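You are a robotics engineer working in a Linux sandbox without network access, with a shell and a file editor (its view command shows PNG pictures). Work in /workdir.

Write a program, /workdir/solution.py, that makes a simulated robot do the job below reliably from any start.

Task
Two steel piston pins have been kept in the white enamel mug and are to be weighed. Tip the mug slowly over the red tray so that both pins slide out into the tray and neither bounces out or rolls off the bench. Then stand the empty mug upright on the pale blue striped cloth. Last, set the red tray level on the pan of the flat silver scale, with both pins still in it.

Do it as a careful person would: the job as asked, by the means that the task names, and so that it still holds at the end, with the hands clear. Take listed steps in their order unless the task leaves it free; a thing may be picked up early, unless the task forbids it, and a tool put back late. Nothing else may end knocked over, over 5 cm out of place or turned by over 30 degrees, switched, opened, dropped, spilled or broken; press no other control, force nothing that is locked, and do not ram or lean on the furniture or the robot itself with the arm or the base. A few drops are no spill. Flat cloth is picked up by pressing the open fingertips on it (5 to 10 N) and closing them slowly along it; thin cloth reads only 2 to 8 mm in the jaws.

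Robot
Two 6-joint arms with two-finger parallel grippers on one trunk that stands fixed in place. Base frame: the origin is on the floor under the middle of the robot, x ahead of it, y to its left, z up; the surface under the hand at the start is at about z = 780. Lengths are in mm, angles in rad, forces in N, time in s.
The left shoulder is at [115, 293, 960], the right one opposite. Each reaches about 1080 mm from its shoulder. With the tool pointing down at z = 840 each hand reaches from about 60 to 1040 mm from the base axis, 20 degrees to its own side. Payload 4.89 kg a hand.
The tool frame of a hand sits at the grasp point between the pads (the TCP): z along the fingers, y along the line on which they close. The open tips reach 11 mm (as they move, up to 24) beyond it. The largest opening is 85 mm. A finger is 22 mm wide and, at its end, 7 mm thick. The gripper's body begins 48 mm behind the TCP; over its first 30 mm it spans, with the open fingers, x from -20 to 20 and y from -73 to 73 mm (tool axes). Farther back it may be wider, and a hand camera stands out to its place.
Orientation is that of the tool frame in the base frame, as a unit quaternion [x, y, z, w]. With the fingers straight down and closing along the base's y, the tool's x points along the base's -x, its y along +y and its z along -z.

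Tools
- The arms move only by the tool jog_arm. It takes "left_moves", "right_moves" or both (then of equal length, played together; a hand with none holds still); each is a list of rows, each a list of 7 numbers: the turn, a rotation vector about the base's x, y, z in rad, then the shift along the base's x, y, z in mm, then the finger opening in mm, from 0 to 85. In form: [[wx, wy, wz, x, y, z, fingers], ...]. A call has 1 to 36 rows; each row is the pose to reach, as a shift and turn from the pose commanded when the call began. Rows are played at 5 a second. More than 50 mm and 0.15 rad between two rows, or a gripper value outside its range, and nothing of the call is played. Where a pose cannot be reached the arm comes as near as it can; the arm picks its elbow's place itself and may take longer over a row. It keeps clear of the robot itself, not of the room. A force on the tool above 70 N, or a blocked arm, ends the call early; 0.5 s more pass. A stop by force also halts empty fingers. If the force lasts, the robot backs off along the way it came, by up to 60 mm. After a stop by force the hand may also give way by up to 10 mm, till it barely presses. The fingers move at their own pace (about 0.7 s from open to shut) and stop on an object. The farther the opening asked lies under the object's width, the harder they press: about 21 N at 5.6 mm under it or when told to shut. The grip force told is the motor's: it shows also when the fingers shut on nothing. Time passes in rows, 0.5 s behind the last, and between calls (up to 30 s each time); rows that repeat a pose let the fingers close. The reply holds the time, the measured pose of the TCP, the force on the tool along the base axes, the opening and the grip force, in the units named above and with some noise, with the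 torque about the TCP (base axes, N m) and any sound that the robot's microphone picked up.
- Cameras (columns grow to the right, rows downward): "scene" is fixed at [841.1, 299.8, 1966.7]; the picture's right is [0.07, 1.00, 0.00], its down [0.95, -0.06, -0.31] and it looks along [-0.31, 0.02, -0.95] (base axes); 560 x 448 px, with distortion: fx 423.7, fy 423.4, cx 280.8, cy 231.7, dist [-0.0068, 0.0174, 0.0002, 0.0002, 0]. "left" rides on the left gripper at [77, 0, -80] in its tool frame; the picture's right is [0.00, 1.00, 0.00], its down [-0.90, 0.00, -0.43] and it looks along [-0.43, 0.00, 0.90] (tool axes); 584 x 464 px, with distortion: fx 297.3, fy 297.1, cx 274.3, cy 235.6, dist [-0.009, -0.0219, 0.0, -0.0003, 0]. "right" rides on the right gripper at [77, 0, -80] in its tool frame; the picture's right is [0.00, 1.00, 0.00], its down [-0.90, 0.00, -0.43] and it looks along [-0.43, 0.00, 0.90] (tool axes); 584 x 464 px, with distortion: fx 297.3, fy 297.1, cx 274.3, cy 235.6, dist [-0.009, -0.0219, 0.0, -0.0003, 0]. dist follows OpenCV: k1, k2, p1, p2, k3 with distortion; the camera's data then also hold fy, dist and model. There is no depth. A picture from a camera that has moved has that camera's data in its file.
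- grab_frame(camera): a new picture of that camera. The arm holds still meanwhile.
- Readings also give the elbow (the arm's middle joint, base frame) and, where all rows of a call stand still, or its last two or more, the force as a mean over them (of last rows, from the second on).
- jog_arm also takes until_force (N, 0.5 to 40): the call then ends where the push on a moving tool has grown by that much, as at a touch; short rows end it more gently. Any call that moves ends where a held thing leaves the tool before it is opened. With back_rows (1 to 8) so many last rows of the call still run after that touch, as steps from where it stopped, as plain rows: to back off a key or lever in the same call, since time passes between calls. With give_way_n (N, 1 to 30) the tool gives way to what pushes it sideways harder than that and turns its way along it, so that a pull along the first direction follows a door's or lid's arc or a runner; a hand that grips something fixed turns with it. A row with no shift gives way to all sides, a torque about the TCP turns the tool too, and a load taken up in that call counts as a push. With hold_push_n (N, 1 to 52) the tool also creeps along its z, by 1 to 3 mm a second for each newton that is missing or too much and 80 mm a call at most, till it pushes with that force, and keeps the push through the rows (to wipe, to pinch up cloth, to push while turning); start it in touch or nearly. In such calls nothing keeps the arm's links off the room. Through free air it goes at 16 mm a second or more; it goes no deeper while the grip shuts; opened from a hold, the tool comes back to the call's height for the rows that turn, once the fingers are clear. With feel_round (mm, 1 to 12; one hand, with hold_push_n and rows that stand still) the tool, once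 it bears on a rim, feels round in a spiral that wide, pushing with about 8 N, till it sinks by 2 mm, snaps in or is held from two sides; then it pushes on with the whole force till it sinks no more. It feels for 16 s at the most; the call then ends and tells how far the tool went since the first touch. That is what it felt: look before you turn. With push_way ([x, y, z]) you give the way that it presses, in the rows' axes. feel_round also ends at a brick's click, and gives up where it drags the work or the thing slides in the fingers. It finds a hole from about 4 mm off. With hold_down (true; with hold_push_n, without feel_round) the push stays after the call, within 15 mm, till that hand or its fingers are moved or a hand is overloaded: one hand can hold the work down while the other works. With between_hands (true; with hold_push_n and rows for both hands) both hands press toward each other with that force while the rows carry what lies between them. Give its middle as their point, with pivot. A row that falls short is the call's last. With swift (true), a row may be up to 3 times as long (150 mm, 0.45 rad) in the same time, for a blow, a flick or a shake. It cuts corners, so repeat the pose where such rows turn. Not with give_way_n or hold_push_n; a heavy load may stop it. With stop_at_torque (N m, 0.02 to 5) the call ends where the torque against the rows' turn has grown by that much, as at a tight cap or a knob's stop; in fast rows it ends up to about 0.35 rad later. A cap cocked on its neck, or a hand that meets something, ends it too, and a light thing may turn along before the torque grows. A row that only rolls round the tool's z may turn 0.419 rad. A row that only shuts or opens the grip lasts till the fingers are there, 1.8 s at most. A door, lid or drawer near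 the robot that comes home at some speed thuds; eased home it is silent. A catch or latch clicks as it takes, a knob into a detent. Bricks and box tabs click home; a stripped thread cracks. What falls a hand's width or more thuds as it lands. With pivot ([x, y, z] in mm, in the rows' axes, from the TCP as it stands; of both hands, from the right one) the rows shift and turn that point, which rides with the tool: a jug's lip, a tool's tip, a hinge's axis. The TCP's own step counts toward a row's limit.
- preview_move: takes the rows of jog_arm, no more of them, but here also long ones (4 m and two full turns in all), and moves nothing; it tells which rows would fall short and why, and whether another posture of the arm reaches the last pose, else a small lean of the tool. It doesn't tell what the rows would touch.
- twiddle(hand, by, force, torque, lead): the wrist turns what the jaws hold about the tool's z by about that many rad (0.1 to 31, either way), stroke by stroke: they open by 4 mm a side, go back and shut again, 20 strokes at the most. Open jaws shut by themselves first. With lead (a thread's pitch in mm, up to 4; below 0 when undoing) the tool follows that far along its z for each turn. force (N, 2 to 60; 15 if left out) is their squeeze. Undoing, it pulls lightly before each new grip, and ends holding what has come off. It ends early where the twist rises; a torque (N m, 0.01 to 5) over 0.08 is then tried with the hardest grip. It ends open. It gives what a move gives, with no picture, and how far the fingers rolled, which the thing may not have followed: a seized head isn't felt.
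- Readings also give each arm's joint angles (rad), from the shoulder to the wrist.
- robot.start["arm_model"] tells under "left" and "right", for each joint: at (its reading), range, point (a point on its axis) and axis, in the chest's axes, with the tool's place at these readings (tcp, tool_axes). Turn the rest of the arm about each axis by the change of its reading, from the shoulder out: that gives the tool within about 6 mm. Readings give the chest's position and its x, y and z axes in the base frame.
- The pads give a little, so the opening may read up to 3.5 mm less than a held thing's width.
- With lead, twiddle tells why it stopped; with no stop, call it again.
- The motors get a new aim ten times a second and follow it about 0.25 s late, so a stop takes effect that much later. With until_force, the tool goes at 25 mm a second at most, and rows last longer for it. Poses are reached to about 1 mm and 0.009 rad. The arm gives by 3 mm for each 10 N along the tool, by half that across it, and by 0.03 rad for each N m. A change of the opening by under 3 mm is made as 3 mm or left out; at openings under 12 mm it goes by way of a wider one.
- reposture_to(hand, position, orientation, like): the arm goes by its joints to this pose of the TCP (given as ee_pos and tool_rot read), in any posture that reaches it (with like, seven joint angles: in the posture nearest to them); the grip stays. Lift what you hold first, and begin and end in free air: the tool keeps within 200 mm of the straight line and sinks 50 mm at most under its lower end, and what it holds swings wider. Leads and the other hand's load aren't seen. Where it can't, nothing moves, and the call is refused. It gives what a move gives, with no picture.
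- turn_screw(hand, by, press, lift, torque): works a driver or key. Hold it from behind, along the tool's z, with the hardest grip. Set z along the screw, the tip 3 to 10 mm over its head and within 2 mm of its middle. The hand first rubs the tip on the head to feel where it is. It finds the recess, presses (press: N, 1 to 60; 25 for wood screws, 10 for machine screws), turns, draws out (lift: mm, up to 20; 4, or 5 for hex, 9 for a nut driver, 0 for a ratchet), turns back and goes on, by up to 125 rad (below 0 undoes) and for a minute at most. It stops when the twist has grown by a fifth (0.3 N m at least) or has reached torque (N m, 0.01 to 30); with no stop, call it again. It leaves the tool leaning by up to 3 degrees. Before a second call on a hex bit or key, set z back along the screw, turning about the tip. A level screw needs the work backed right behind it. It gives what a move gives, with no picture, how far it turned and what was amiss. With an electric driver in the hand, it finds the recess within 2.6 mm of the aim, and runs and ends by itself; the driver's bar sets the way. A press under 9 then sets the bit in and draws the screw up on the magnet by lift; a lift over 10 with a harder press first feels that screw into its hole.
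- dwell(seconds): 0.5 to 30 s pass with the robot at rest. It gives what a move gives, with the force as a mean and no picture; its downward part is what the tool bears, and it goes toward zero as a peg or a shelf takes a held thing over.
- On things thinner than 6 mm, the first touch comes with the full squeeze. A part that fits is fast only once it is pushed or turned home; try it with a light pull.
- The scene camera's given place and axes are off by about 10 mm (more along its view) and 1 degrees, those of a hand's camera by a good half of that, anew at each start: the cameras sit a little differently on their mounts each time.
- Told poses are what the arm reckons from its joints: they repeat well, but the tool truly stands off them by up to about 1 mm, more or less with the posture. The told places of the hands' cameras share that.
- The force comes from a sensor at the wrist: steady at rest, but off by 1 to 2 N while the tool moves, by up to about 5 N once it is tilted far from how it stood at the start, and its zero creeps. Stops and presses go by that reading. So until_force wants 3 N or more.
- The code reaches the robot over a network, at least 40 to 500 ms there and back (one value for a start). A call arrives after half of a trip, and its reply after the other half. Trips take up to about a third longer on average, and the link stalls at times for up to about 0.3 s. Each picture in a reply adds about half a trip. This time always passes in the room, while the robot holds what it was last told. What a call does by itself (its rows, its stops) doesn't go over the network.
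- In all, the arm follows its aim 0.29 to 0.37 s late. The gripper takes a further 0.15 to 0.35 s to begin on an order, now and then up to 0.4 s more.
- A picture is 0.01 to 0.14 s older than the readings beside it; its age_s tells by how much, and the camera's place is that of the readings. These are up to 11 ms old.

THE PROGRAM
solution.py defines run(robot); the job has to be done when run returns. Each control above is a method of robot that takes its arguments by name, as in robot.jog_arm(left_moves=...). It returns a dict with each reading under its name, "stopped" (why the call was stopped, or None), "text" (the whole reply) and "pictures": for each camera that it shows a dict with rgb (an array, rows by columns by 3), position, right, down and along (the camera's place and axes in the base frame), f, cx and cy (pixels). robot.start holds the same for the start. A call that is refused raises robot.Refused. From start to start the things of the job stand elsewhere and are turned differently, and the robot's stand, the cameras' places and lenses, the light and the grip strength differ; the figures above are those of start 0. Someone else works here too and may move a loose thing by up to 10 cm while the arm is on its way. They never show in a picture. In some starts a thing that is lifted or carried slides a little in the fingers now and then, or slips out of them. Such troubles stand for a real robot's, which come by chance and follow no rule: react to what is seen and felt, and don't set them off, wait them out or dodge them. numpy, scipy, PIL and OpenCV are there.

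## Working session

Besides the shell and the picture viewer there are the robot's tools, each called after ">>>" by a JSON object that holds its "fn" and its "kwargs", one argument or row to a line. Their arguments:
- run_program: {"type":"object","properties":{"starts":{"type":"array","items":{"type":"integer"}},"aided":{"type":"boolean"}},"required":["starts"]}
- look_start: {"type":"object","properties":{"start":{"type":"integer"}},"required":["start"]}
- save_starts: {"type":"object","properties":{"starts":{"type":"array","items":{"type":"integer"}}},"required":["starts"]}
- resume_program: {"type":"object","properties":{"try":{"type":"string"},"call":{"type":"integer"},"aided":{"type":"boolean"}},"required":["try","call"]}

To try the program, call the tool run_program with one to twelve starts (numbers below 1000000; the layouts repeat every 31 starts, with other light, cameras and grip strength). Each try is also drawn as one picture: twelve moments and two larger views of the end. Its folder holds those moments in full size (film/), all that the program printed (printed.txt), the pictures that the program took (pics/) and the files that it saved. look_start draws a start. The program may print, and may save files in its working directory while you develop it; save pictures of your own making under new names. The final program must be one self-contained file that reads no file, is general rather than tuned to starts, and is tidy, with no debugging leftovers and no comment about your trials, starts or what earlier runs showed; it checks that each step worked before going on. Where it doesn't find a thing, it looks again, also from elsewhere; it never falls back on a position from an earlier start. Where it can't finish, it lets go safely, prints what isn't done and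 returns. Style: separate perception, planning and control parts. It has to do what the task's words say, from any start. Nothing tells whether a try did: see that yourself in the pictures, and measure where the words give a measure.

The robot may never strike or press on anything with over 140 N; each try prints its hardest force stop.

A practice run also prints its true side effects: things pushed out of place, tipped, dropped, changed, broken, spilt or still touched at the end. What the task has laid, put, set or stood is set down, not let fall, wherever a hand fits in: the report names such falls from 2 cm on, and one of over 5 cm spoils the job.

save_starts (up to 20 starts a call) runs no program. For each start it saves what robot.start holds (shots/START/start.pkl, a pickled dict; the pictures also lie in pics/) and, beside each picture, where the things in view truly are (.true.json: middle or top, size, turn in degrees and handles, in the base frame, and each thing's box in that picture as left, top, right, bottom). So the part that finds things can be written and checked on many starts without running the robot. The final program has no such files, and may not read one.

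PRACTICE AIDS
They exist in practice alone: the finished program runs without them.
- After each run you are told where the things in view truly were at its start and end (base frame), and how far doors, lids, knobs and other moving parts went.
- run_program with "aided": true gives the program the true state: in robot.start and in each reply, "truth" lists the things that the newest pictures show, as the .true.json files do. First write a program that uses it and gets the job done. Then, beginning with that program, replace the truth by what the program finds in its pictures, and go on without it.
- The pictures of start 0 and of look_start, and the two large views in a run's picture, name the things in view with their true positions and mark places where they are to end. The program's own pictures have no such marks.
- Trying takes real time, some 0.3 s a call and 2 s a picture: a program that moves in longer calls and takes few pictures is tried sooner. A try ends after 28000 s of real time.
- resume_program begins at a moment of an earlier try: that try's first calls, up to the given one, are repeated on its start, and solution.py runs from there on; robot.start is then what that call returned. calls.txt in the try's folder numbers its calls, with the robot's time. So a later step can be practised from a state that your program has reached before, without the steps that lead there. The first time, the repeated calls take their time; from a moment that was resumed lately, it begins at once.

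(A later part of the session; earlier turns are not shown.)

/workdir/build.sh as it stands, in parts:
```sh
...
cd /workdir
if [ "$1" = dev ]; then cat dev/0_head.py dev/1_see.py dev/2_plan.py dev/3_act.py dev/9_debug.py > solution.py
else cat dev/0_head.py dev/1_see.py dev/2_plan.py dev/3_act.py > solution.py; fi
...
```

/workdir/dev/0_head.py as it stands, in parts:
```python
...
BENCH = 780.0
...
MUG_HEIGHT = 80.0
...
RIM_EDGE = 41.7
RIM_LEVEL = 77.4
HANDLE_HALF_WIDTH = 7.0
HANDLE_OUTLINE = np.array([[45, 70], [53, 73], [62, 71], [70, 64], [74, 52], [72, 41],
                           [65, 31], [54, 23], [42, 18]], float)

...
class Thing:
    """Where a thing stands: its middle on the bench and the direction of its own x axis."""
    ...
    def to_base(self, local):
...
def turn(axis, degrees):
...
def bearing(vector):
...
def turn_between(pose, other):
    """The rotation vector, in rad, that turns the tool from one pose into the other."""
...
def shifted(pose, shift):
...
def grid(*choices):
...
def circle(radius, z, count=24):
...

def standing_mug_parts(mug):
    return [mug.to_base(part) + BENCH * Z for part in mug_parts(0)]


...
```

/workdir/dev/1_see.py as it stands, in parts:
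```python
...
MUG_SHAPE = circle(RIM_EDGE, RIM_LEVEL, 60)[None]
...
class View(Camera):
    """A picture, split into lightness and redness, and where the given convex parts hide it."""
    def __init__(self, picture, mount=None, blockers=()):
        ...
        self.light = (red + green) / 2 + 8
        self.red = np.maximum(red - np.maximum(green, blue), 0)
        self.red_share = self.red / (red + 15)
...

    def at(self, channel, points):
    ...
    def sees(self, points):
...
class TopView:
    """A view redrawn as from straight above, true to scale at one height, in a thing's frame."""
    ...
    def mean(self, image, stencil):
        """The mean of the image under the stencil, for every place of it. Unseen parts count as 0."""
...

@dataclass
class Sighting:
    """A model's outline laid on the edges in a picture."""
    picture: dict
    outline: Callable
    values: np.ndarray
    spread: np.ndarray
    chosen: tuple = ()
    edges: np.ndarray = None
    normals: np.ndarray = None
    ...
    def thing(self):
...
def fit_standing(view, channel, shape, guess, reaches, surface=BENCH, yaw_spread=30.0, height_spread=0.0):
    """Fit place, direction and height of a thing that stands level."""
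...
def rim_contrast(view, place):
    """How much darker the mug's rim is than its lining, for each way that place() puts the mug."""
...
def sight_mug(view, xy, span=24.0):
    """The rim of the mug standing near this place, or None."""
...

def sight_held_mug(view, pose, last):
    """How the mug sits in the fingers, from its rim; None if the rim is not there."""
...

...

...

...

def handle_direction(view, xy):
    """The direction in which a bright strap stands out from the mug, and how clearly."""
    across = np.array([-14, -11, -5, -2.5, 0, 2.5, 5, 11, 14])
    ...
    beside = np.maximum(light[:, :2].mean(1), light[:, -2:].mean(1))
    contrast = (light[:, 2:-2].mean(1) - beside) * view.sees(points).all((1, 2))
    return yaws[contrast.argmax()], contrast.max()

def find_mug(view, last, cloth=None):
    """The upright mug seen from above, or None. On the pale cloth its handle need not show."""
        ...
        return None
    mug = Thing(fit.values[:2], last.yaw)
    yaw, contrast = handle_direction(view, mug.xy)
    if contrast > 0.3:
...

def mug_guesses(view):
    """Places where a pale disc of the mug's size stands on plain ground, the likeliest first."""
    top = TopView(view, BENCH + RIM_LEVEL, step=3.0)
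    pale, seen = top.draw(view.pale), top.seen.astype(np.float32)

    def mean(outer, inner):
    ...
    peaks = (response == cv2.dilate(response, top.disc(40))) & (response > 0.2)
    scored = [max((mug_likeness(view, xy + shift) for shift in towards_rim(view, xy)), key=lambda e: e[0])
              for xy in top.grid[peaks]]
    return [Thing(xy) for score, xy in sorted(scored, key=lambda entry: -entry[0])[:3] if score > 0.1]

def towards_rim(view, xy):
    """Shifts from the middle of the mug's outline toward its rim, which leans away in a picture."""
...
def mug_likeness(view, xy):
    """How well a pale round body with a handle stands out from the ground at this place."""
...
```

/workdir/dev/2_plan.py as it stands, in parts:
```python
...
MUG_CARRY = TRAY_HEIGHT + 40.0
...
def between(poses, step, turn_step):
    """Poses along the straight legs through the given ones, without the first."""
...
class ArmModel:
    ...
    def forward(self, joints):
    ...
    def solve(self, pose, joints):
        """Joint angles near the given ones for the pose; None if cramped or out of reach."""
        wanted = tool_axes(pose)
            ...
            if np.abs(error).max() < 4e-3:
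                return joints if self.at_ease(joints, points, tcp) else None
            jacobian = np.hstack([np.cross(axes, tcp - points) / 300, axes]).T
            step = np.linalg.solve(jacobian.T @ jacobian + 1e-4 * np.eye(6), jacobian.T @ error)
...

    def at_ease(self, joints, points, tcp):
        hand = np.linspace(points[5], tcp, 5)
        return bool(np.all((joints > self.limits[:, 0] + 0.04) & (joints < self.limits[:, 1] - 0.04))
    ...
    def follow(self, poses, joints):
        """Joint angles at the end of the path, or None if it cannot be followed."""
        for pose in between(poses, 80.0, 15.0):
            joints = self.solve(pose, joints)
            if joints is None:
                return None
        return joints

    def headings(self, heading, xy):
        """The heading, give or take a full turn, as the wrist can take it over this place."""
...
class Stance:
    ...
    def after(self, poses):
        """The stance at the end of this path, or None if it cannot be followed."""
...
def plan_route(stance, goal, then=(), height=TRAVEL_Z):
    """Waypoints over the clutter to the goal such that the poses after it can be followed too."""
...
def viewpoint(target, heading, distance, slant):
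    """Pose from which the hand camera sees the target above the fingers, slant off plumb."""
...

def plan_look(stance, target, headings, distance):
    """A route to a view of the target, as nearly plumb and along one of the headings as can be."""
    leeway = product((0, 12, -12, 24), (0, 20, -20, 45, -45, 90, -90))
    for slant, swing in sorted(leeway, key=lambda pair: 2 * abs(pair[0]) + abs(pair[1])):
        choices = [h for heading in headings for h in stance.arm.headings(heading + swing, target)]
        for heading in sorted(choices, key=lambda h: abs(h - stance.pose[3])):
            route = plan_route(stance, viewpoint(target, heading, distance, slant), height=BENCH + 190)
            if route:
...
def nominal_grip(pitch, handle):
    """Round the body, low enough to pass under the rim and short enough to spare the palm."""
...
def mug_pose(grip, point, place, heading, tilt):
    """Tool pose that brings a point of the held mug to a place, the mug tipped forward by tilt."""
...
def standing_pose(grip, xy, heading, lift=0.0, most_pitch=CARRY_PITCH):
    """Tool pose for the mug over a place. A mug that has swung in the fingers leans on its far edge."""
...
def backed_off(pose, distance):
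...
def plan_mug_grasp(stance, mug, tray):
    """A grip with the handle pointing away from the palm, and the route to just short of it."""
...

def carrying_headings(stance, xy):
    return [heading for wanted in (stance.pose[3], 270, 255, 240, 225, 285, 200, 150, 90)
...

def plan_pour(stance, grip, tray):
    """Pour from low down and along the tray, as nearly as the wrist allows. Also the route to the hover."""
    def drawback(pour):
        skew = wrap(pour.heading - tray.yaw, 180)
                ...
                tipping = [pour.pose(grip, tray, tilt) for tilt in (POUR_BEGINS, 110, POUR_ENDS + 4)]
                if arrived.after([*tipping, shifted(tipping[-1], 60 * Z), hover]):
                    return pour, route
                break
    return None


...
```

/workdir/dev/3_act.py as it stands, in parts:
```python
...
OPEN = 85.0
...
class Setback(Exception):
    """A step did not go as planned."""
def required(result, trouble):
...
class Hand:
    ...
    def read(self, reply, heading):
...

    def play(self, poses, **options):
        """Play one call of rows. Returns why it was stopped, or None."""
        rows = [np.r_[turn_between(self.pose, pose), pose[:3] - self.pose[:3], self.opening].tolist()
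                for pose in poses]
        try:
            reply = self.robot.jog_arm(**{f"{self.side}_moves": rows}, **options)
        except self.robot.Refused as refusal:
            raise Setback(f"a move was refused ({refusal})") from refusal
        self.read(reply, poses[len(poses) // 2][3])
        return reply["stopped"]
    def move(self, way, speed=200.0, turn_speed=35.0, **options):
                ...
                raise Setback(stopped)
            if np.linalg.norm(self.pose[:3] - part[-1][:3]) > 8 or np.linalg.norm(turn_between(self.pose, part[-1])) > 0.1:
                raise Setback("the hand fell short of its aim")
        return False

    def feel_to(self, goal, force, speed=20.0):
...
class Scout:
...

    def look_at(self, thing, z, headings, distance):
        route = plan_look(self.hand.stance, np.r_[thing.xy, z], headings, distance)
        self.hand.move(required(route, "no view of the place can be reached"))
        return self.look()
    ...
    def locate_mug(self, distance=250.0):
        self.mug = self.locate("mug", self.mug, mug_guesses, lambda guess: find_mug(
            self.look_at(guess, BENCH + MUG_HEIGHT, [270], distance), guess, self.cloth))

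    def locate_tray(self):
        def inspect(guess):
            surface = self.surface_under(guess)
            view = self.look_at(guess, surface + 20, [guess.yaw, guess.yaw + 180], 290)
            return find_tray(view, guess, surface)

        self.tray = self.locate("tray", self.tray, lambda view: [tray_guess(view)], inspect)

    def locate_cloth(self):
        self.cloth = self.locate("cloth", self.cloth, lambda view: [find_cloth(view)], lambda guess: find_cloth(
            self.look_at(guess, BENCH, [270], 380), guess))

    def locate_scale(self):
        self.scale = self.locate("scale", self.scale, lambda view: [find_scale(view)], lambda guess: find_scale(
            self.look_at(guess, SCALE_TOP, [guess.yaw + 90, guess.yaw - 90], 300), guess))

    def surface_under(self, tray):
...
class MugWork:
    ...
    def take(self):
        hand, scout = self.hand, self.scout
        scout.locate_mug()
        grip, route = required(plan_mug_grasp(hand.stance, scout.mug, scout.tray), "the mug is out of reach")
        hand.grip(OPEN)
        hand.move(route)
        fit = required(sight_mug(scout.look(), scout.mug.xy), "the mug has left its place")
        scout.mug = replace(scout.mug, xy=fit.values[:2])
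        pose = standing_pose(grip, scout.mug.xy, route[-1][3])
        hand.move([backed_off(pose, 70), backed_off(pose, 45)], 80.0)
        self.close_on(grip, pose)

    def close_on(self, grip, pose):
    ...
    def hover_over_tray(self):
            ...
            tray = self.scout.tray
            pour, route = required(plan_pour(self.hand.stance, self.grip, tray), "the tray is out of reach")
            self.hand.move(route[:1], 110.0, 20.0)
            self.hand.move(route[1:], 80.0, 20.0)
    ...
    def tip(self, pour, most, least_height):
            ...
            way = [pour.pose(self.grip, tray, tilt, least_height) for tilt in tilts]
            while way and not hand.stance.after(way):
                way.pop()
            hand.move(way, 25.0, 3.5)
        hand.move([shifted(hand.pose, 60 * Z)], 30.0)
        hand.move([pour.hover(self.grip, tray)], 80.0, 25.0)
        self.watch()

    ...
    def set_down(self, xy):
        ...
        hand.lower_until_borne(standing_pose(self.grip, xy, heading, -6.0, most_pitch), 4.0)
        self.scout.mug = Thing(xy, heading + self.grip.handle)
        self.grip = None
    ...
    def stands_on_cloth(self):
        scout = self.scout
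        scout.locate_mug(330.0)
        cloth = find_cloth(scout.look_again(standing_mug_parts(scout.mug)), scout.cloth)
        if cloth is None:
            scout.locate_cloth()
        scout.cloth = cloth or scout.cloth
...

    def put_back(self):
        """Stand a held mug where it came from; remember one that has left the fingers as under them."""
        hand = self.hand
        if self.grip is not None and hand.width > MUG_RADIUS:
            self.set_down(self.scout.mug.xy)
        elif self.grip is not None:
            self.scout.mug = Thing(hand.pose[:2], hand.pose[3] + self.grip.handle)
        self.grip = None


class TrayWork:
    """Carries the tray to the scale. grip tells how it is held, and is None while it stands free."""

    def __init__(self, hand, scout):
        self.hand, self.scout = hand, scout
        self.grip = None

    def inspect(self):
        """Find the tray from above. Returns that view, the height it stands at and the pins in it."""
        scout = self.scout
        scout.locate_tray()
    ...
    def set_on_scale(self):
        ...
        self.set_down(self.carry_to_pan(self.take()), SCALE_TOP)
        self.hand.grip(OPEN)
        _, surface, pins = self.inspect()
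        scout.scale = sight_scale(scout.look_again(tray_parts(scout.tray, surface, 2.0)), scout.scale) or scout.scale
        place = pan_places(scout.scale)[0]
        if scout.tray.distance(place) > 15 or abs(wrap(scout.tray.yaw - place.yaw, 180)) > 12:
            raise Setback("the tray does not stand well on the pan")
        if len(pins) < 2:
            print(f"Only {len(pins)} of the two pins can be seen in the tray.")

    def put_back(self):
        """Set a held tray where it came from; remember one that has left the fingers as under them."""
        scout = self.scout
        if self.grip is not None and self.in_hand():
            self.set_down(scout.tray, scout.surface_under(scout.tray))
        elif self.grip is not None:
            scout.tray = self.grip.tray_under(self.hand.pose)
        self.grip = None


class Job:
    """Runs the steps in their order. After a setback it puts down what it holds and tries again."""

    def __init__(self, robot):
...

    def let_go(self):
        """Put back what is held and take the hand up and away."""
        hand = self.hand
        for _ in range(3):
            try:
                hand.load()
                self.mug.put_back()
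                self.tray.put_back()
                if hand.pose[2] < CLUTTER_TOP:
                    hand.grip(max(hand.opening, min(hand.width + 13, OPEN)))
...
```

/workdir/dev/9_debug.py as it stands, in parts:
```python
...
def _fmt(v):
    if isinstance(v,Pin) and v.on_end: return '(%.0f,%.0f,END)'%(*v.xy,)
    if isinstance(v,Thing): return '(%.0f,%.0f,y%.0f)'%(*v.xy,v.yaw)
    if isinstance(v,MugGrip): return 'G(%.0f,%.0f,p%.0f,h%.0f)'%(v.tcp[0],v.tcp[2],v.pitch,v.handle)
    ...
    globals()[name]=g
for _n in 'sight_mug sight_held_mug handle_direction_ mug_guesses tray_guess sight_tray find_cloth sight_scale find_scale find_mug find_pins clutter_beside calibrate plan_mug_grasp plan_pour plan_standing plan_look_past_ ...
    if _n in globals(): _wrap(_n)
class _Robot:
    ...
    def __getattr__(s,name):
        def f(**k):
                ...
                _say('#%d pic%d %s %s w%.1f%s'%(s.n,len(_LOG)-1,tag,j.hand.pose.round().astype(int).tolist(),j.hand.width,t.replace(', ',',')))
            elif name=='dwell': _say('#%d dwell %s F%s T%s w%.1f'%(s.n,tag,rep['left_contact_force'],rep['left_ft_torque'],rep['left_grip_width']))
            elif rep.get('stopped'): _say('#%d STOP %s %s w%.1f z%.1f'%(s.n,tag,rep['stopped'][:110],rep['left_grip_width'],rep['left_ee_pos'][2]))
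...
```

View /workdir/view/a.png

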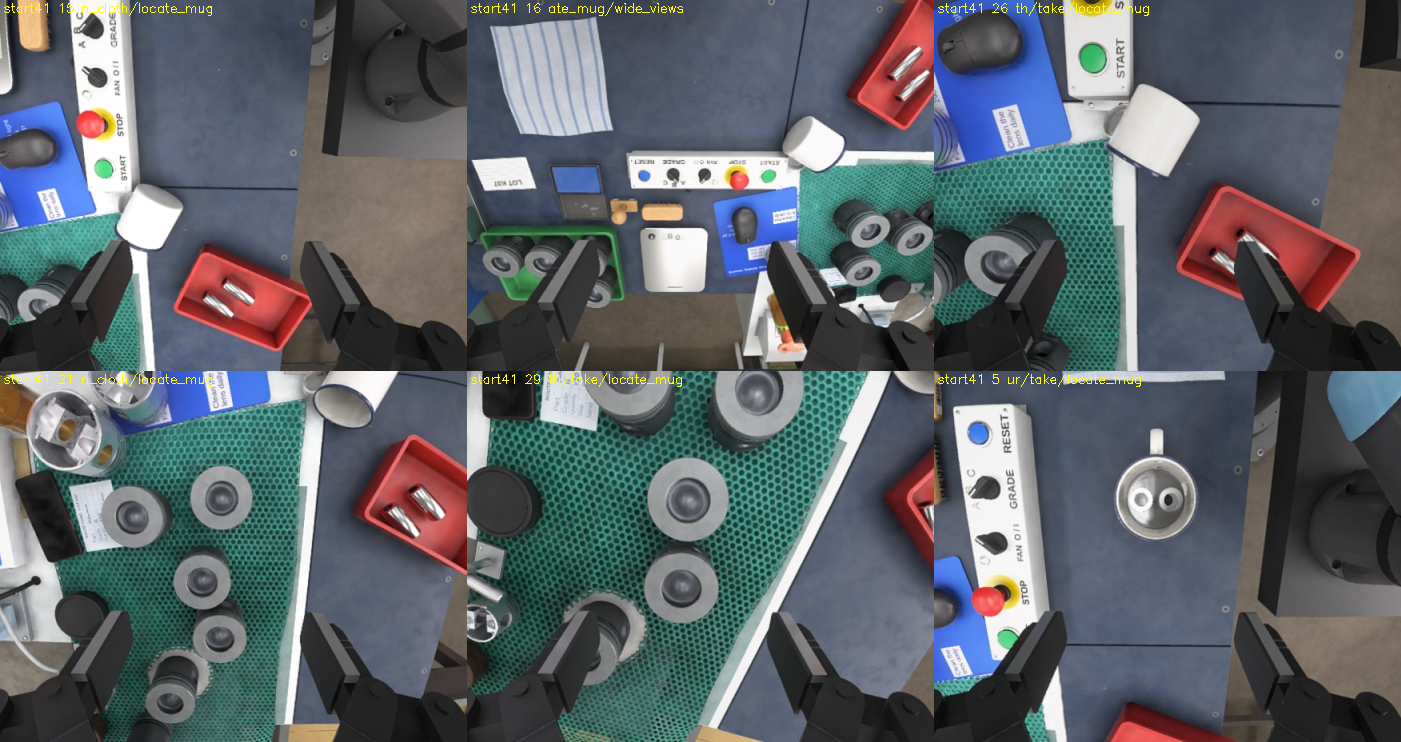

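```bash
cd /workdir && cat > tools/t_white.py <<'EOF'
exec(open('tools/load.py').read())
rows=[]
for e in logs('runs/01[478]*'):
    if e['cam']!='left' or 'locate_mug' not in e['tag'] or 'wide' in e['tag']: continue
    v=View(e['pic'],e['mount'],blockers(e))
    # target of the view
    p=e['pose']; cam=v.position; sight=turn(Z,p[3])@np.r_[np.sin(np.radians(p[4]-11.5)),0,-np.cos(np.radians(p[4]-11.5))]
    t=cam+sight*(cam[2]-860)/-sight[2]
    f=sight_mug(v,t[:2],24. if v.depth_doubt else 120.)
    if f is None: continue
    xy=f.values[:2]; z=f.values[3]
    yaw,c=handle_direction(v,xy)
    def ring(r,h): return circle(r,z+h,36)+np.r_[xy,0]
    white=np.percentile(v.light[v.free>0.9],98)
    lin=np.percentile(v.at(v.light,ring(39,RIM_LEVEL)),75)
    rim=np.median(v.at(v.rgb,ring(43,RIM_LEVEL)),0)
    strap=np.median(v.at(v.light,Thing(xy,yaw).to_base([[r,0,z+h] for r,h in HANDLE_OUTLINE[1:4]])))
    rows.append((e['run'],e['tag'].split('/')[-2][:10],xy,c,white,lin,strap,rim))
for r in rows:
    if r[2][0]>550: print('FALSE',r)
a=np.array([[r[3],r[4],r[5],r[6],r[5]/r[4],r[6]/r[4],(r[7][2]+8)/(r[7][0]+8)] for r in rows if r[2][0]<550])
cl=np.array([r[2][1]<200 for r in rows if r[2][0]<550])
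np.set_printoptions(precision=2)
for m,n in ((~cl,'bench'),(cl,'cloth')):
    print(n,m.sum(),'contrast white lining strap lin/white strap/white blue'); print(np.percentile(a[m],(0,5,50,100),axis=0))
EOF
python3 tools/t_white.py
cat > /tmp/probe_a.py <<'EOF'

import pickle
def run(robot):
    r=robot.preview_move(left_moves=[[0,0,0,10,20,0,0],[0,0,0,20,60,0,0]]); print(r)
    r=robot.preview_move(left_moves=[[0,0,0,0,0,100,0],[0,0,0,20,60,0,0]]); print(r)
    print(robot.dwell(seconds=0.5)['time_s'], robot.start['time_s'])
EOF
cat dev/0_head.py dev/1_see.py dev/2_plan.py dev/3_act.py /tmp/probe_a.py > solution.py
```

```text
FALSE ('41', 'stands_on_', array([686.7, 935.9]), np.float32(0.17515993), np.float32(249.00217), np.float32(159.184), np.float32(55.9104), array([87. , 92.4, 92.6], dtype=float32))
FALSE ('41', 'stands_on_', array([659. , 813.7]), np.float32(0.32078314), np.float32(254.23042), np.float32(169.28471), np.float32(100.05501), array([ 80.3, 106.5, 103.1], dtype=float32))
FALSE ('41', 'take', array([659.3, 813.2]), np.float32(0.27449226), np.float32(244.03522), np.float32(166.88693), np.float32(75.31829), array([77.9, 99.8, 98.5], dtype=float32))
FALSE ('41', 'take', array([686.7, 936. ]), np.float32(0.3522458), np.float32(253.83066), np.float32(159.4693), np.float32(60.028584), array([87.9, 93.3, 93.4], dtype=float32))
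FALSE ('41', 'take', array([686.5, 934.2]), np.float32(0.31425238), np.float32(250.90907), np.float32(175.30545), np.float32(75.7759), array([75.3, 98.1, 96.3], dtype=float32))
bench 79 contrast white lining strap lin/white strap/white blue
[[  0.63 222.33 156.19 187.64   0.68   0.76   0.93]
 [  0.79 225.91 178.6  196.25   0.74   0.8    1.1 ]
 [  0.94 254.16 214.7  235.82   0.84   0.94   1.19]
 [  1.1  262.89 261.75 262.9    1.     1.     1.38]]
cloth 30 contrast white lining strap lin/white strap/white blue
[[  0.14 215.83 184.19 166.55   0.83   0.72   0.87]
 [  0.15 218.1  192.24 177.34   0.84   0.75   1.02]
 [  0.18 256.43 228.05 220.21   0.9    0.89   1.1 ]
 [  0.24 262.82 262.06 262.64   1.     1.     1.3 ]]
```

>>> {"fn": "resume_program", "kwargs": {
  "try": "018_start44",
  "call": 35
}}

```text
start 44: the program ran to its end; ended at 80 s after 3 calls; force stops 0; side effects: mug tipped; mug is still touched; picture: runs/020_start44/film.png
truly, at the start (base frame, mm): enamel mug middle [340.0, 325.0, 820.0], turned -90.0 degrees; red reject tray middle [342.0, 539.0, 802.0], turned 77.0 degrees; steel piston pin middle [324.0, 340.0, 817.0], turned -90.0 degrees; steel piston pin middle [356.0, 340.0, 817.0], turned -90.0 degrees; cotton rag middle [363.0, 98.0, 781.0], its own corners [[256.0, 195.0, 781.0], [264.0, -3.0, 781.0], [463.0, 5.0, 781.0], [455.0, 202.0, 781.0]], 100% lying open; bench scale pan top [818.0, 325.0, 798.0], turned -90.0 degrees; red stop knob middle [538.0, 459.0, 852.0], slid to 0.0 (shut 0.0, open 7.0); green start button middle [538.0, 525.0, 826.0], slid to -0.0 (shut 0.0, open 2.0); extractor switch middle [535.0, 392.0, 834.0], turned to 40.0 degrees (shut -40.0, open 40.0); grade dial middle [535.0,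 328.0, 834.0], turned to -45.0 degrees (shut -45.0, open 45.0); blue reset button middle [538.0, 269.0, 826.0], slid to -0.0 (shut 0.0, open 2.0)
truly, at the end (base frame, mm): enamel mug middle [350.0, 593.0, 871.0], turned 109.0 degrees; red reject tray middle [343.0, 539.0, 802.0], turned 77.0 degrees; steel piston pin middle [351.0, 535.0, 797.0], turned 167.0 degrees; steel piston pin middle [382.0, 525.0, 797.0], turned 156.0 degrees; cotton rag middle [363.0, 98.0, 781.0], its own corners [[256.0, 195.0, 781.0], [264.0, -3.0, 781.0], [463.0, 5.0, 781.0], [455.0, 202.0, 781.0]], 100% lying open; bench scale pan top [818.0, 325.0, 798.0], turned -90.0 degrees; green start button middle [538.0, 525.0, 826.0], slid to -0.0 (shut 0.0, open 2.0); red stop knob middle [538.0, 459.0, 852.0], slid to 0.0 (shut 0.0, open 7.0); extractor switch middle [535.0, 392.0, 834.0], turned to 40.0 degrees (shut -40.0, open 40.0); grade dial middle [535.0, 328.0, 834.0], turned to -45.0 degrees (shut -45.0, open 45.0); computer mouse middle [685.0, 500.0, 802.0], turned -78.0 degrees; blue reset button middle [538.0, 269.0, 826.0], slid to -0.0 (shut 0.0, open 2.0); dark piston middle [657.0, 763.0, 822.0], turned 28.0 degrees; blue mouse mat middle [725.0, 543.0, 781.0], turned -78.0 degrees; small cleaning brush middle [640.0, 300.0, 797.0], turned -90.0 degrees; silver piston middle [783.0, 610.0, 821.0], turned -30.0 degrees
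truly, parts that move: red stop knob slides from 0 (shut) to 7 (open) mm: 0 at the start, 0 to 0 on the way, 0 at the end; green start button slides from 0 (shut) to 2 (open) mm: -0 at the start, -0 to -0 on the way, -0 at the end; extractor switch turns from -40 (shut) to 40 (open) degrees: 40 at the start, 40 to 40 on the way, 40 at the end; grade dial turns from -45 (shut) to 45 (open) degrees: -45 at the start, -45 to -45 on the way, -45 at the end; blue reset button slides from 0 (shut) to 2 (open) mm: -0 at the start, -0 to -0 on the way, -0 at the end
{'stopped': None, 'text': 'every row is in reach', 'every row is in reach': '', 'pictures': {}}
{'stopped': None, 'text': "left hand would fall short: row 1 (row 1: the arm would meet the robot's body; short by 100.0 mm and 0.0 rad; another posture of the arm reaches the last pose)", 'left hand would fall short': "row 1 (row 1: the arm would meet the robot's body; short by 100.0 mm and 0.0 rad; another posture of the arm reaches the last pose)", 'pictures': {}}
79.9 78.1
```

```bash
cd /workdir && rm -rf dev_old && cp -r dev dev_old && cat tools/sub.py && cat > /tmp/e1.py <<'EOF'
exec(open('tools/sub.py').read())
sub('dev/0_head.py',
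('''RIM_LEVEL = 77.4
''','''RIM_LEVEL = 77.4
FALLEN_TILT = 88.0
FALLEN_AXIS = 41.5
'''),
('''@dataclass
class Pin(Thing):
''','''@dataclass
class Mug(Thing):
    """The x axis points along the handle or, if the mug has fallen on its side, out of the mouth."""
    fallen: bool = False


@dataclass
class Pin(Thing):
'''),
('''def standing_mug_parts(mug):''','''def laid_over(points):
    """Points of the mug's frame as they lie when it has fallen with its mouth along x."""
    return (points - MUG_HEIGHT / 2 * Z) @ turn(Y, FALLEN_TILT).T + FALLEN_AXIS * Z


def standing_mug_parts(mug):'''))

sub('dev/1_see.py',
('''def sight_held_mug(view, pose, last):''','''def sight_fallen_mug(view, xy):
    """The mug lying near this place with its mouth toward the camera, or None."""
    across = np.arange(-33.0, 33.1, 1.5)
    places = grid(across, across, [BENCH]) + np.r_[xy, 0]
    yaws = bearing(view.position[:2] - xy) + np.arange(-60.0, 60.1, 5.0)
    contrast = np.array([rim_contrast(view, lambda rim: laid_over(rim) @ turn(Z, yaw).T + places[:, None])
                         for yaw in yaws])
    turned, place = np.unravel_index(contrast.argmax(), contrast.shape)
    fit = fit_standing(view, view.light, laid_over(MUG_SHAPE), Thing(places[place, :2], yaws[turned]), (4, 3, 2))
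    return Mug(fit.values[:2], fit.values[2], True) if fit.match > 0.75 and fit.visible > 0.6 else None


def sight_held_mug(view, pose, last):'''),
('''    """The direction in which a bright strap stands out from the mug, and how clearly."""''',
 '''    """The direction in which a white strap stands out from the mug, and how clearly."""'''),
('''    contrast = (light[:, 2:-2].mean(1) - beside) * view.sees(points).all((1, 2))
''','''    middle = light[:, 2:-2].mean(1)
    contrast = (middle - beside) * view.sees(points).all((1, 2)) * (middle > np.log(least * view.white))
'''),
('def handle_direction(view, xy):','def handle_direction(view, xy, least=0.1):'),
('''    mug = Thing(fit.values[:2], last.yaw)
    yaw, contrast = handle_direction(view, mug.xy)''','''    mug = Mug(fit.values[:2], last.yaw)
    yaw, contrast = handle_direction(view, mug.xy, 0.55)'''),
('''        self.red = np.maximum''','''        self.white = np.percentile(self.light, 98)
        self.red = np.maximum'''),
('''def mug_guesses(view):
    """Places where a pale disc of the mug's size stands on plain ground, the likeliest first."""
    top = TopView(view, BENCH + RIM_LEVEL, step=3.0)
''','''def pale_patches(view, z):
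    """Places at this height where a disc of the mug's size is paler than its ground, the plainest first."""
    top = TopView(view, z, step=3.0)
'''),
('''    scored = [max((mug_likeness(view, xy + shift) for shift in towards_rim(view, xy)), key=lambda e: e[0])
              for xy in top.grid[peaks]]
    return [Thing(xy) for''','''    return top.grid[peaks][np.argsort(-response[peaks])]


def fallen_mug_guess(view, last):
    """The plainest pale patch that is near enough to be the mug on its side, or None."""
    return next((xy for xy in pale_patches(view, BENCH + FALLEN_AXIS) if np.linalg.norm(xy - last.xy) < 300), None)


def mug_guesses(view):
    """Places where the mug may stand, the likeliest first."""
    scored = [max((mug_likeness(view, xy + shift) for shift in towards_rim(view, xy)), key=lambda e: e[0])
              for xy in pale_patches(view, BENCH + RIM_LEVEL)]
    return [Mug(xy) for'''))

sub('dev/2_plan.py',
('''        """Joint angles near the given ones for the pose; None if cramped or out of reach."""''',
 '''        """Joint angles near the given ones for the pose; None if it is out of reach."""'''),
('''                return joints if self.at_ease(joints, points, tcp) else None
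''','''                return joints
'''),
('''    def at_ease(self, joints, points, tcp):
        hand =''','''    def at_ease(self, joints):
        """Whether the arm is well clear of its stops, of itself and of the bench."""
        points, _, tcp, _ = self.forward(joints)
        hand ='''),
('''        """Joint angles at the end of the path, or None if it cannot be followed."""
        for pose in between(poses, 80.0, 15.0):
            joints = self.solve(pose, joints)
            if joints is None:
                return None
        return joints
''','''        """Joint angles at the end of the path, or None if it cannot be followed. Only its start may be cramped."""
        eased = self.at_ease(joints)
        for pose in between(poses, 80.0, 15.0):
            joints = self.solve(pose, joints)
            if joints is None:
                return None
            was_eased, eased = eased, self.at_ease(joints)
            if was_eased and not eased:
                return None
        return joints if eased else None
'''),
('''def plan_look(stance, target, headings, distance):
    """A route to a view of the target, as nearly plumb and along one of the headings as can be."""
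    leeway = product((0, 12, -12, 24), (0, 20, -20, 45, -45, 90, -90))
    for slant, swing in sorted(leeway, key=lambda pair: 2 * abs(pair[0]) + abs(pair[1])):
''','''def plan_look(stance, target, headings, distance, slant=0.0):
    """A route to a view of the target, as nearly at this slant and along one of the headings as can be."""
    leeway = product((0, 12, -12, 24), (0, 20, -20, 45, -45, 90, -90))
    for lean, swing in sorted(leeway, key=lambda pair: 2 * abs(pair[0]) + abs(pair[1])):
'''),
('viewpoint(target, heading, distance, slant), height','viewpoint(target, heading, distance, slant + lean), height'),
('''def carrying_headings(stance, xy):''','''def fallen_pose(grip, mug, heading):
    """Tool pose that takes the fallen mug across its body from above."""
    return mug_pose(grip, MUG_HEIGHT / 2 * Z, np.r_[mug.xy, BENCH + FALLEN_AXIS], heading, FALLEN_TILT)


def plan_fallen_grasp(stance, mug):
    """A grip with which the fallen mug can be stood up again, and the route to well short of it."""
    for swing, pitch in product((0, 6, -6, 12, -12), (68, 76, 60)):
        grip = nominal_grip(pitch, 0.0)
        for heading in stance.arm.headings(mug.yaw + swing, mug.xy):
            pose = fallen_pose(grip, mug, heading)
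            route = plan_route(stance, backed_off(pose, 90), [pose, shifted(pose, MUG_CARRY * Z)], BENCH + 170)
            if route:
                return grip, route
    return None


def carrying_headings(stance, xy):'''),
('''def plan_pour(stance, grip, tray):
    """Pour from low down and along the tray, as nearly as the wrist allows. Also the route to the hover."""
''','''def way_out(pour, grip, tray, pose):
    """From a tipped pose up off the pins and back to the hover."""
    return [shifted(pose, 60 * Z), pour.hover(grip, tray)]


def plan_pours(stance, grip, tray):
    """Ways to pour, each with its route to the hover and the poses after that. Low and along the tray is best."""
'''),
('''                if arrived.after([*tipping, shifted(tipping[-1], 60 * Z), hover]):
                    return pour, route
                break
    return None
''','''                tipping += way_out(pour, grip, tray, tipping[-1])
                if arrived.after(tipping):
                    yield pour, route, tipping
                break
'''))

sub('dev/3_act.py',
('''    def play(self, poses, **options):
        """Play one call of rows. Returns why it was stopped, or None."""
        rows = [np.r_[turn_between(self.pose, pose), pose[:3] - self.pose[:3], self.opening].tolist()
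                for pose in poses]
        try:
            reply = self.robot.jog_arm(**{f"{self.side}_moves": rows}, **options)
        except self.robot.Refused as refusal:
            raise Setback(f"a move was refused ({refusal})") from refusal
''','''    def send(self, control, poses, **options):
        rows = [np.r_[turn_between(self.pose, pose), pose[:3] - self.pose[:3], self.opening].tolist()
                for pose in poses]
        try:
            return control(**{f"{self.side}_moves": rows}, **options)
        except self.robot.Refused as refusal:
            raise Setback(f"a move was refused ({refusal})") from refusal

    def can_follow(self, way):
        """Whether the arm model and the robot's own preview both pass these waypoints."""
        poses = between([self.pose, *way], 150.0, 28.0)
        return bool(self.stance.after(way)) and "fall short" not in self.send(self.robot.preview_move, poses)["text"]

    def play(self, poses, **options):
        """Play one call of rows. Returns why it was stopped, or None."""
        reply = self.send(self.robot.jog_arm, poses, **options)
'''),
('''            if np.linalg.norm(self.pose[:3] - part[-1][:3]) > 8 or np.linalg.norm(turn_between(self.pose, part[-1])) > 0.1:
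                raise Setback("the hand fell short of its aim")
        return False
''','''            if not self.is_at(part[-1]):
                raise Setback("the hand fell short of its aim")
        return False

    def is_at(self, pose):
        return np.linalg.norm(self.pose[:3] - pose[:3]) < 8 and np.linalg.norm(turn_between(self.pose, pose)) < 0.1
'''),
('''    def look_at(self, thing, z, headings, distance):
        route = plan_look(self.hand.stance, np.r_[thing.xy, z], headings, distance)
''','''    def look_at(self, thing, z, headings, distance, slant=0.0):
        route = plan_look(self.hand.stance, np.r_[thing.xy, z], headings, distance, slant)
'''),
('''        self.mug = self.locate("mug", self.mug, mug_guesses, lambda guess: find_mug(
            self.look_at(guess, BENCH + MUG_HEIGHT, [270], distance), guess, self.cloth))
''','''        def inspect(guess):
            view = self.look_at(guess, BENCH + MUG_HEIGHT, [270], distance)
            return find_mug(view, guess, self.cloth) or self.look_for_fallen_mug(view, guess)

        self.mug = self.locate("mug", self.mug, mug_guesses, inspect)

    def look_for_fallen_mug(self, view, guess):
        """Go round a pale patch near the guess until the mouth of a mug shows in it."""
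        xy = None if self.mount is None else fallen_mug_guess(view, guess)
        for heading in () if xy is None else guess.yaw + np.array([0, 90, 180, 270]):
            mug = sight_fallen_mug(self.look_at(Thing(xy), BENCH + FALLEN_AXIS, [heading], 270, -45.0), xy)
            if mug is not None:
                return mug
        return None
'''),
('''        hand, scout = self.hand, self.scout
        scout.locate_mug()
        grip, route = required(plan_mug_grasp(hand.stance, scout.mug, scout.tray), "the mug is out of reach")
        hand.grip(OPEN)
        hand.move(route)
        fit = required(sight_mug(scout.look(), scout.mug.xy), "the mug has left its place")
        scout.mug = replace(scout.mug, xy=fit.values[:2])
        pose = standing_pose(grip, scout.mug.xy, route[-1][3])
        hand.move([backed_off(pose, 70), backed_off(pose, 45)], 80.0)
        self.close_on(grip, pose)
''','''        self.hand.grip(OPEN)
        self.scout.locate_mug()
        grip, pose = self.reach_for_fallen() if self.scout.mug.fallen else self.reach_for_standing()
        self.hand.move([backed_off(pose, 70), backed_off(pose, 45)], 80.0)
        self.close_on(grip, pose)

    def reach_for_standing(self):
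        """Stop short of the mug and sight it once more. Returns the grip and the pose for it."""
        hand, scout = self.hand, self.scout
        grip, route = required(plan_mug_grasp(hand.stance, scout.mug, scout.tray), "the mug is out of reach")
        hand.move(route)
        fit = required(sight_mug(scout.look(), scout.mug.xy), "the mug has left its place")
        scout.mug = replace(scout.mug, xy=fit.values[:2])
        return grip, standing_pose(grip, scout.mug.xy, route[-1][3])

    def reach_for_fallen(self):
        hand, scout = self.hand, self.scout
        grip, route = required(plan_fallen_grasp(hand.stance, scout.mug), "the fallen mug is out of reach")
        hand.move(route)
        scout.mug = required(sight_fallen_mug(scout.look(), scout.mug.xy), "the mug has left its place")
        return grip, fallen_pose(grip, scout.mug, route[-1][3])
'''),
('''            pour, route = required(plan_pour(self.hand.stance, self.grip, tray), "the tray is out of reach")
''','''            plans = ((pour, route) for pour, route, tipping in plan_pours(self.hand.stance, self.grip, tray)
                     if self.hand.can_follow(route + tipping))
            pour, route = required(next(plans, None), "the tray is out of reach")
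'''),
('''            while way and not hand.stance.after(way):
                way.pop()
            hand.move(way, 25.0, 3.5)
        hand.move([shifted(hand.pose, 60 * Z)], 30.0)
        hand.move([pour.hover(self.grip, tray)], 80.0, 25.0)
''','''            while way and not hand.can_follow(way + way_out(pour, self.grip, tray, way[-1])):
                way.pop()
            hand.move(way, 25.0, 3.5)
        lifted, hover = way_out(pour, self.grip, tray, hand.pose)
        hand.move([lifted], 30.0)
        hand.move([hover], 80.0, 25.0)
'''),
('''        self.scout.mug = Thing(xy, heading + self.grip.handle)''','''        self.scout.mug = Mug(xy, heading + self.grip.handle)'''),
('''            self.scout.mug = Thing(hand.pose[:2], hand''','''            self.scout.mug = Mug(hand.pose[:2], hand'''),
('''        scout.locate_mug(330.0)
        cloth =''','''        scout.locate_mug(330.0)
        if scout.mug.fallen:
            return False
        cloth ='''),
('''    def let_go(self):
        """Put back what is held and take the hand up and away."""
        hand = self.hand
        for _ in range(3):
            try:
                hand.load()
                self.mug.put_back()
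                self.tray.put_back()
''','''    def put_back(self):
        self.mug.put_back()
        self.tray.put_back()

    def put_down_here(self):
        hand = self.hand
        if self.mug.grip is not None or self.tray.grip is not None:
            hand.lower_until_borne(np.r_[hand.pose[:2], BENCH + 25, hand.pose[3:]], 4.0)
            hand.grip(min(hand.width + 13, OPEN))
            self.put_back = lambda: None
        self.mug.grip = self.tray.grip = None

    def let_go(self):
        """Put back what is held, or else set it down where it hangs, and take the hand up and away."""
        hand = self.hand
        for put_down in (self.put_back, self.put_back, self.put_down_here):
            try:
                hand.load()
                put_down()
'''),
('''            self.put_back = lambda: None
''',''))
sub('dev/9_debug.py',
(" plan_pour plan_standing"," plan_fallen_grasp sight_fallen_mug fallen_mug_guess plan_standing"),
("    if isinstance(v,Thing): return '(%.0f,%.0f,y%.0f)'%(*v.xy,v.yaw)","    if isinstance(v,Thing): return '(%.0f,%.0f,y%.0f%s)'%(*v.xy,v.yaw,' FALLEN' if getattr(v,'fallen',0) else '')"),
("            elif name=='dwell':","            elif name=='preview_move':\n                if 'every row' not in rep['text']: _say('#%d PREVIEW %s %s'%(s.n,tag,rep['text'][20:120]))\n            elif name=='dwell':"))
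EOF
python3 /tmp/e1.py && ./build.sh dev && cat > dev/drop_probe.py <<'EOF'

def _lay_mug(job):
    hand, mug = job.hand, job.mug
    seed = int(abs(job.robot_start['left_ee_pos'][0])*10)+int(job.robot_start['pictures']['left']['f']*100)
    rng = np.random.default_rng(seed)
    for _ in range(200):
        xy = np.array([rng.uniform(330,430), rng.uniform(job.scout.cloth.xy[1], job.scout.tray.xy[1]-170)])
        heading = rng.uniform(0,360)
        for h in hand.arm.headings(heading, xy):
            goal = shifted(fallen_pose(mug.grip, Thing(xy), h), 25*Z)
            route = plan_route(hand.stance, goal, height=BENCH+170)
            if route and hand.can_follow(route):
                hand.move(route); hand.grip(OPEN); hand.move([shifted(hand.pose, 100*Z)])
                print('laid at', xy.round(), round(h))
                job.scout.mug = Mug(xy + rng.uniform(-80,80,2), rng.uniform(0,360)); mug.grip=None
                return
def run(robot):
    try:
        _S['job']=job=Job(_Robot(robot)); job.robot_start=robot.start
        job.attempt(job.prepare); job.attempt(job.mug.pour)
        _lay_mug(job)
        print(job.attempt(job.mug.stand_on_cloth))
    finally:
        _pk.dump(_LOG,open('log.pkl','wb')); open('trace.txt','w').write('\n'.join(_TR)+'\n')
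EOF
cat dev/drop_probe.py >> solution.py
```

```text
def sub(p,*pairs):
    s=open(p).read()
    for a,b in pairs:
        assert s.count(a)==1,(p,s.count(a),a); s=s.replace(a,b)
    open(p,'w').write(s)
1635 solution.py
```

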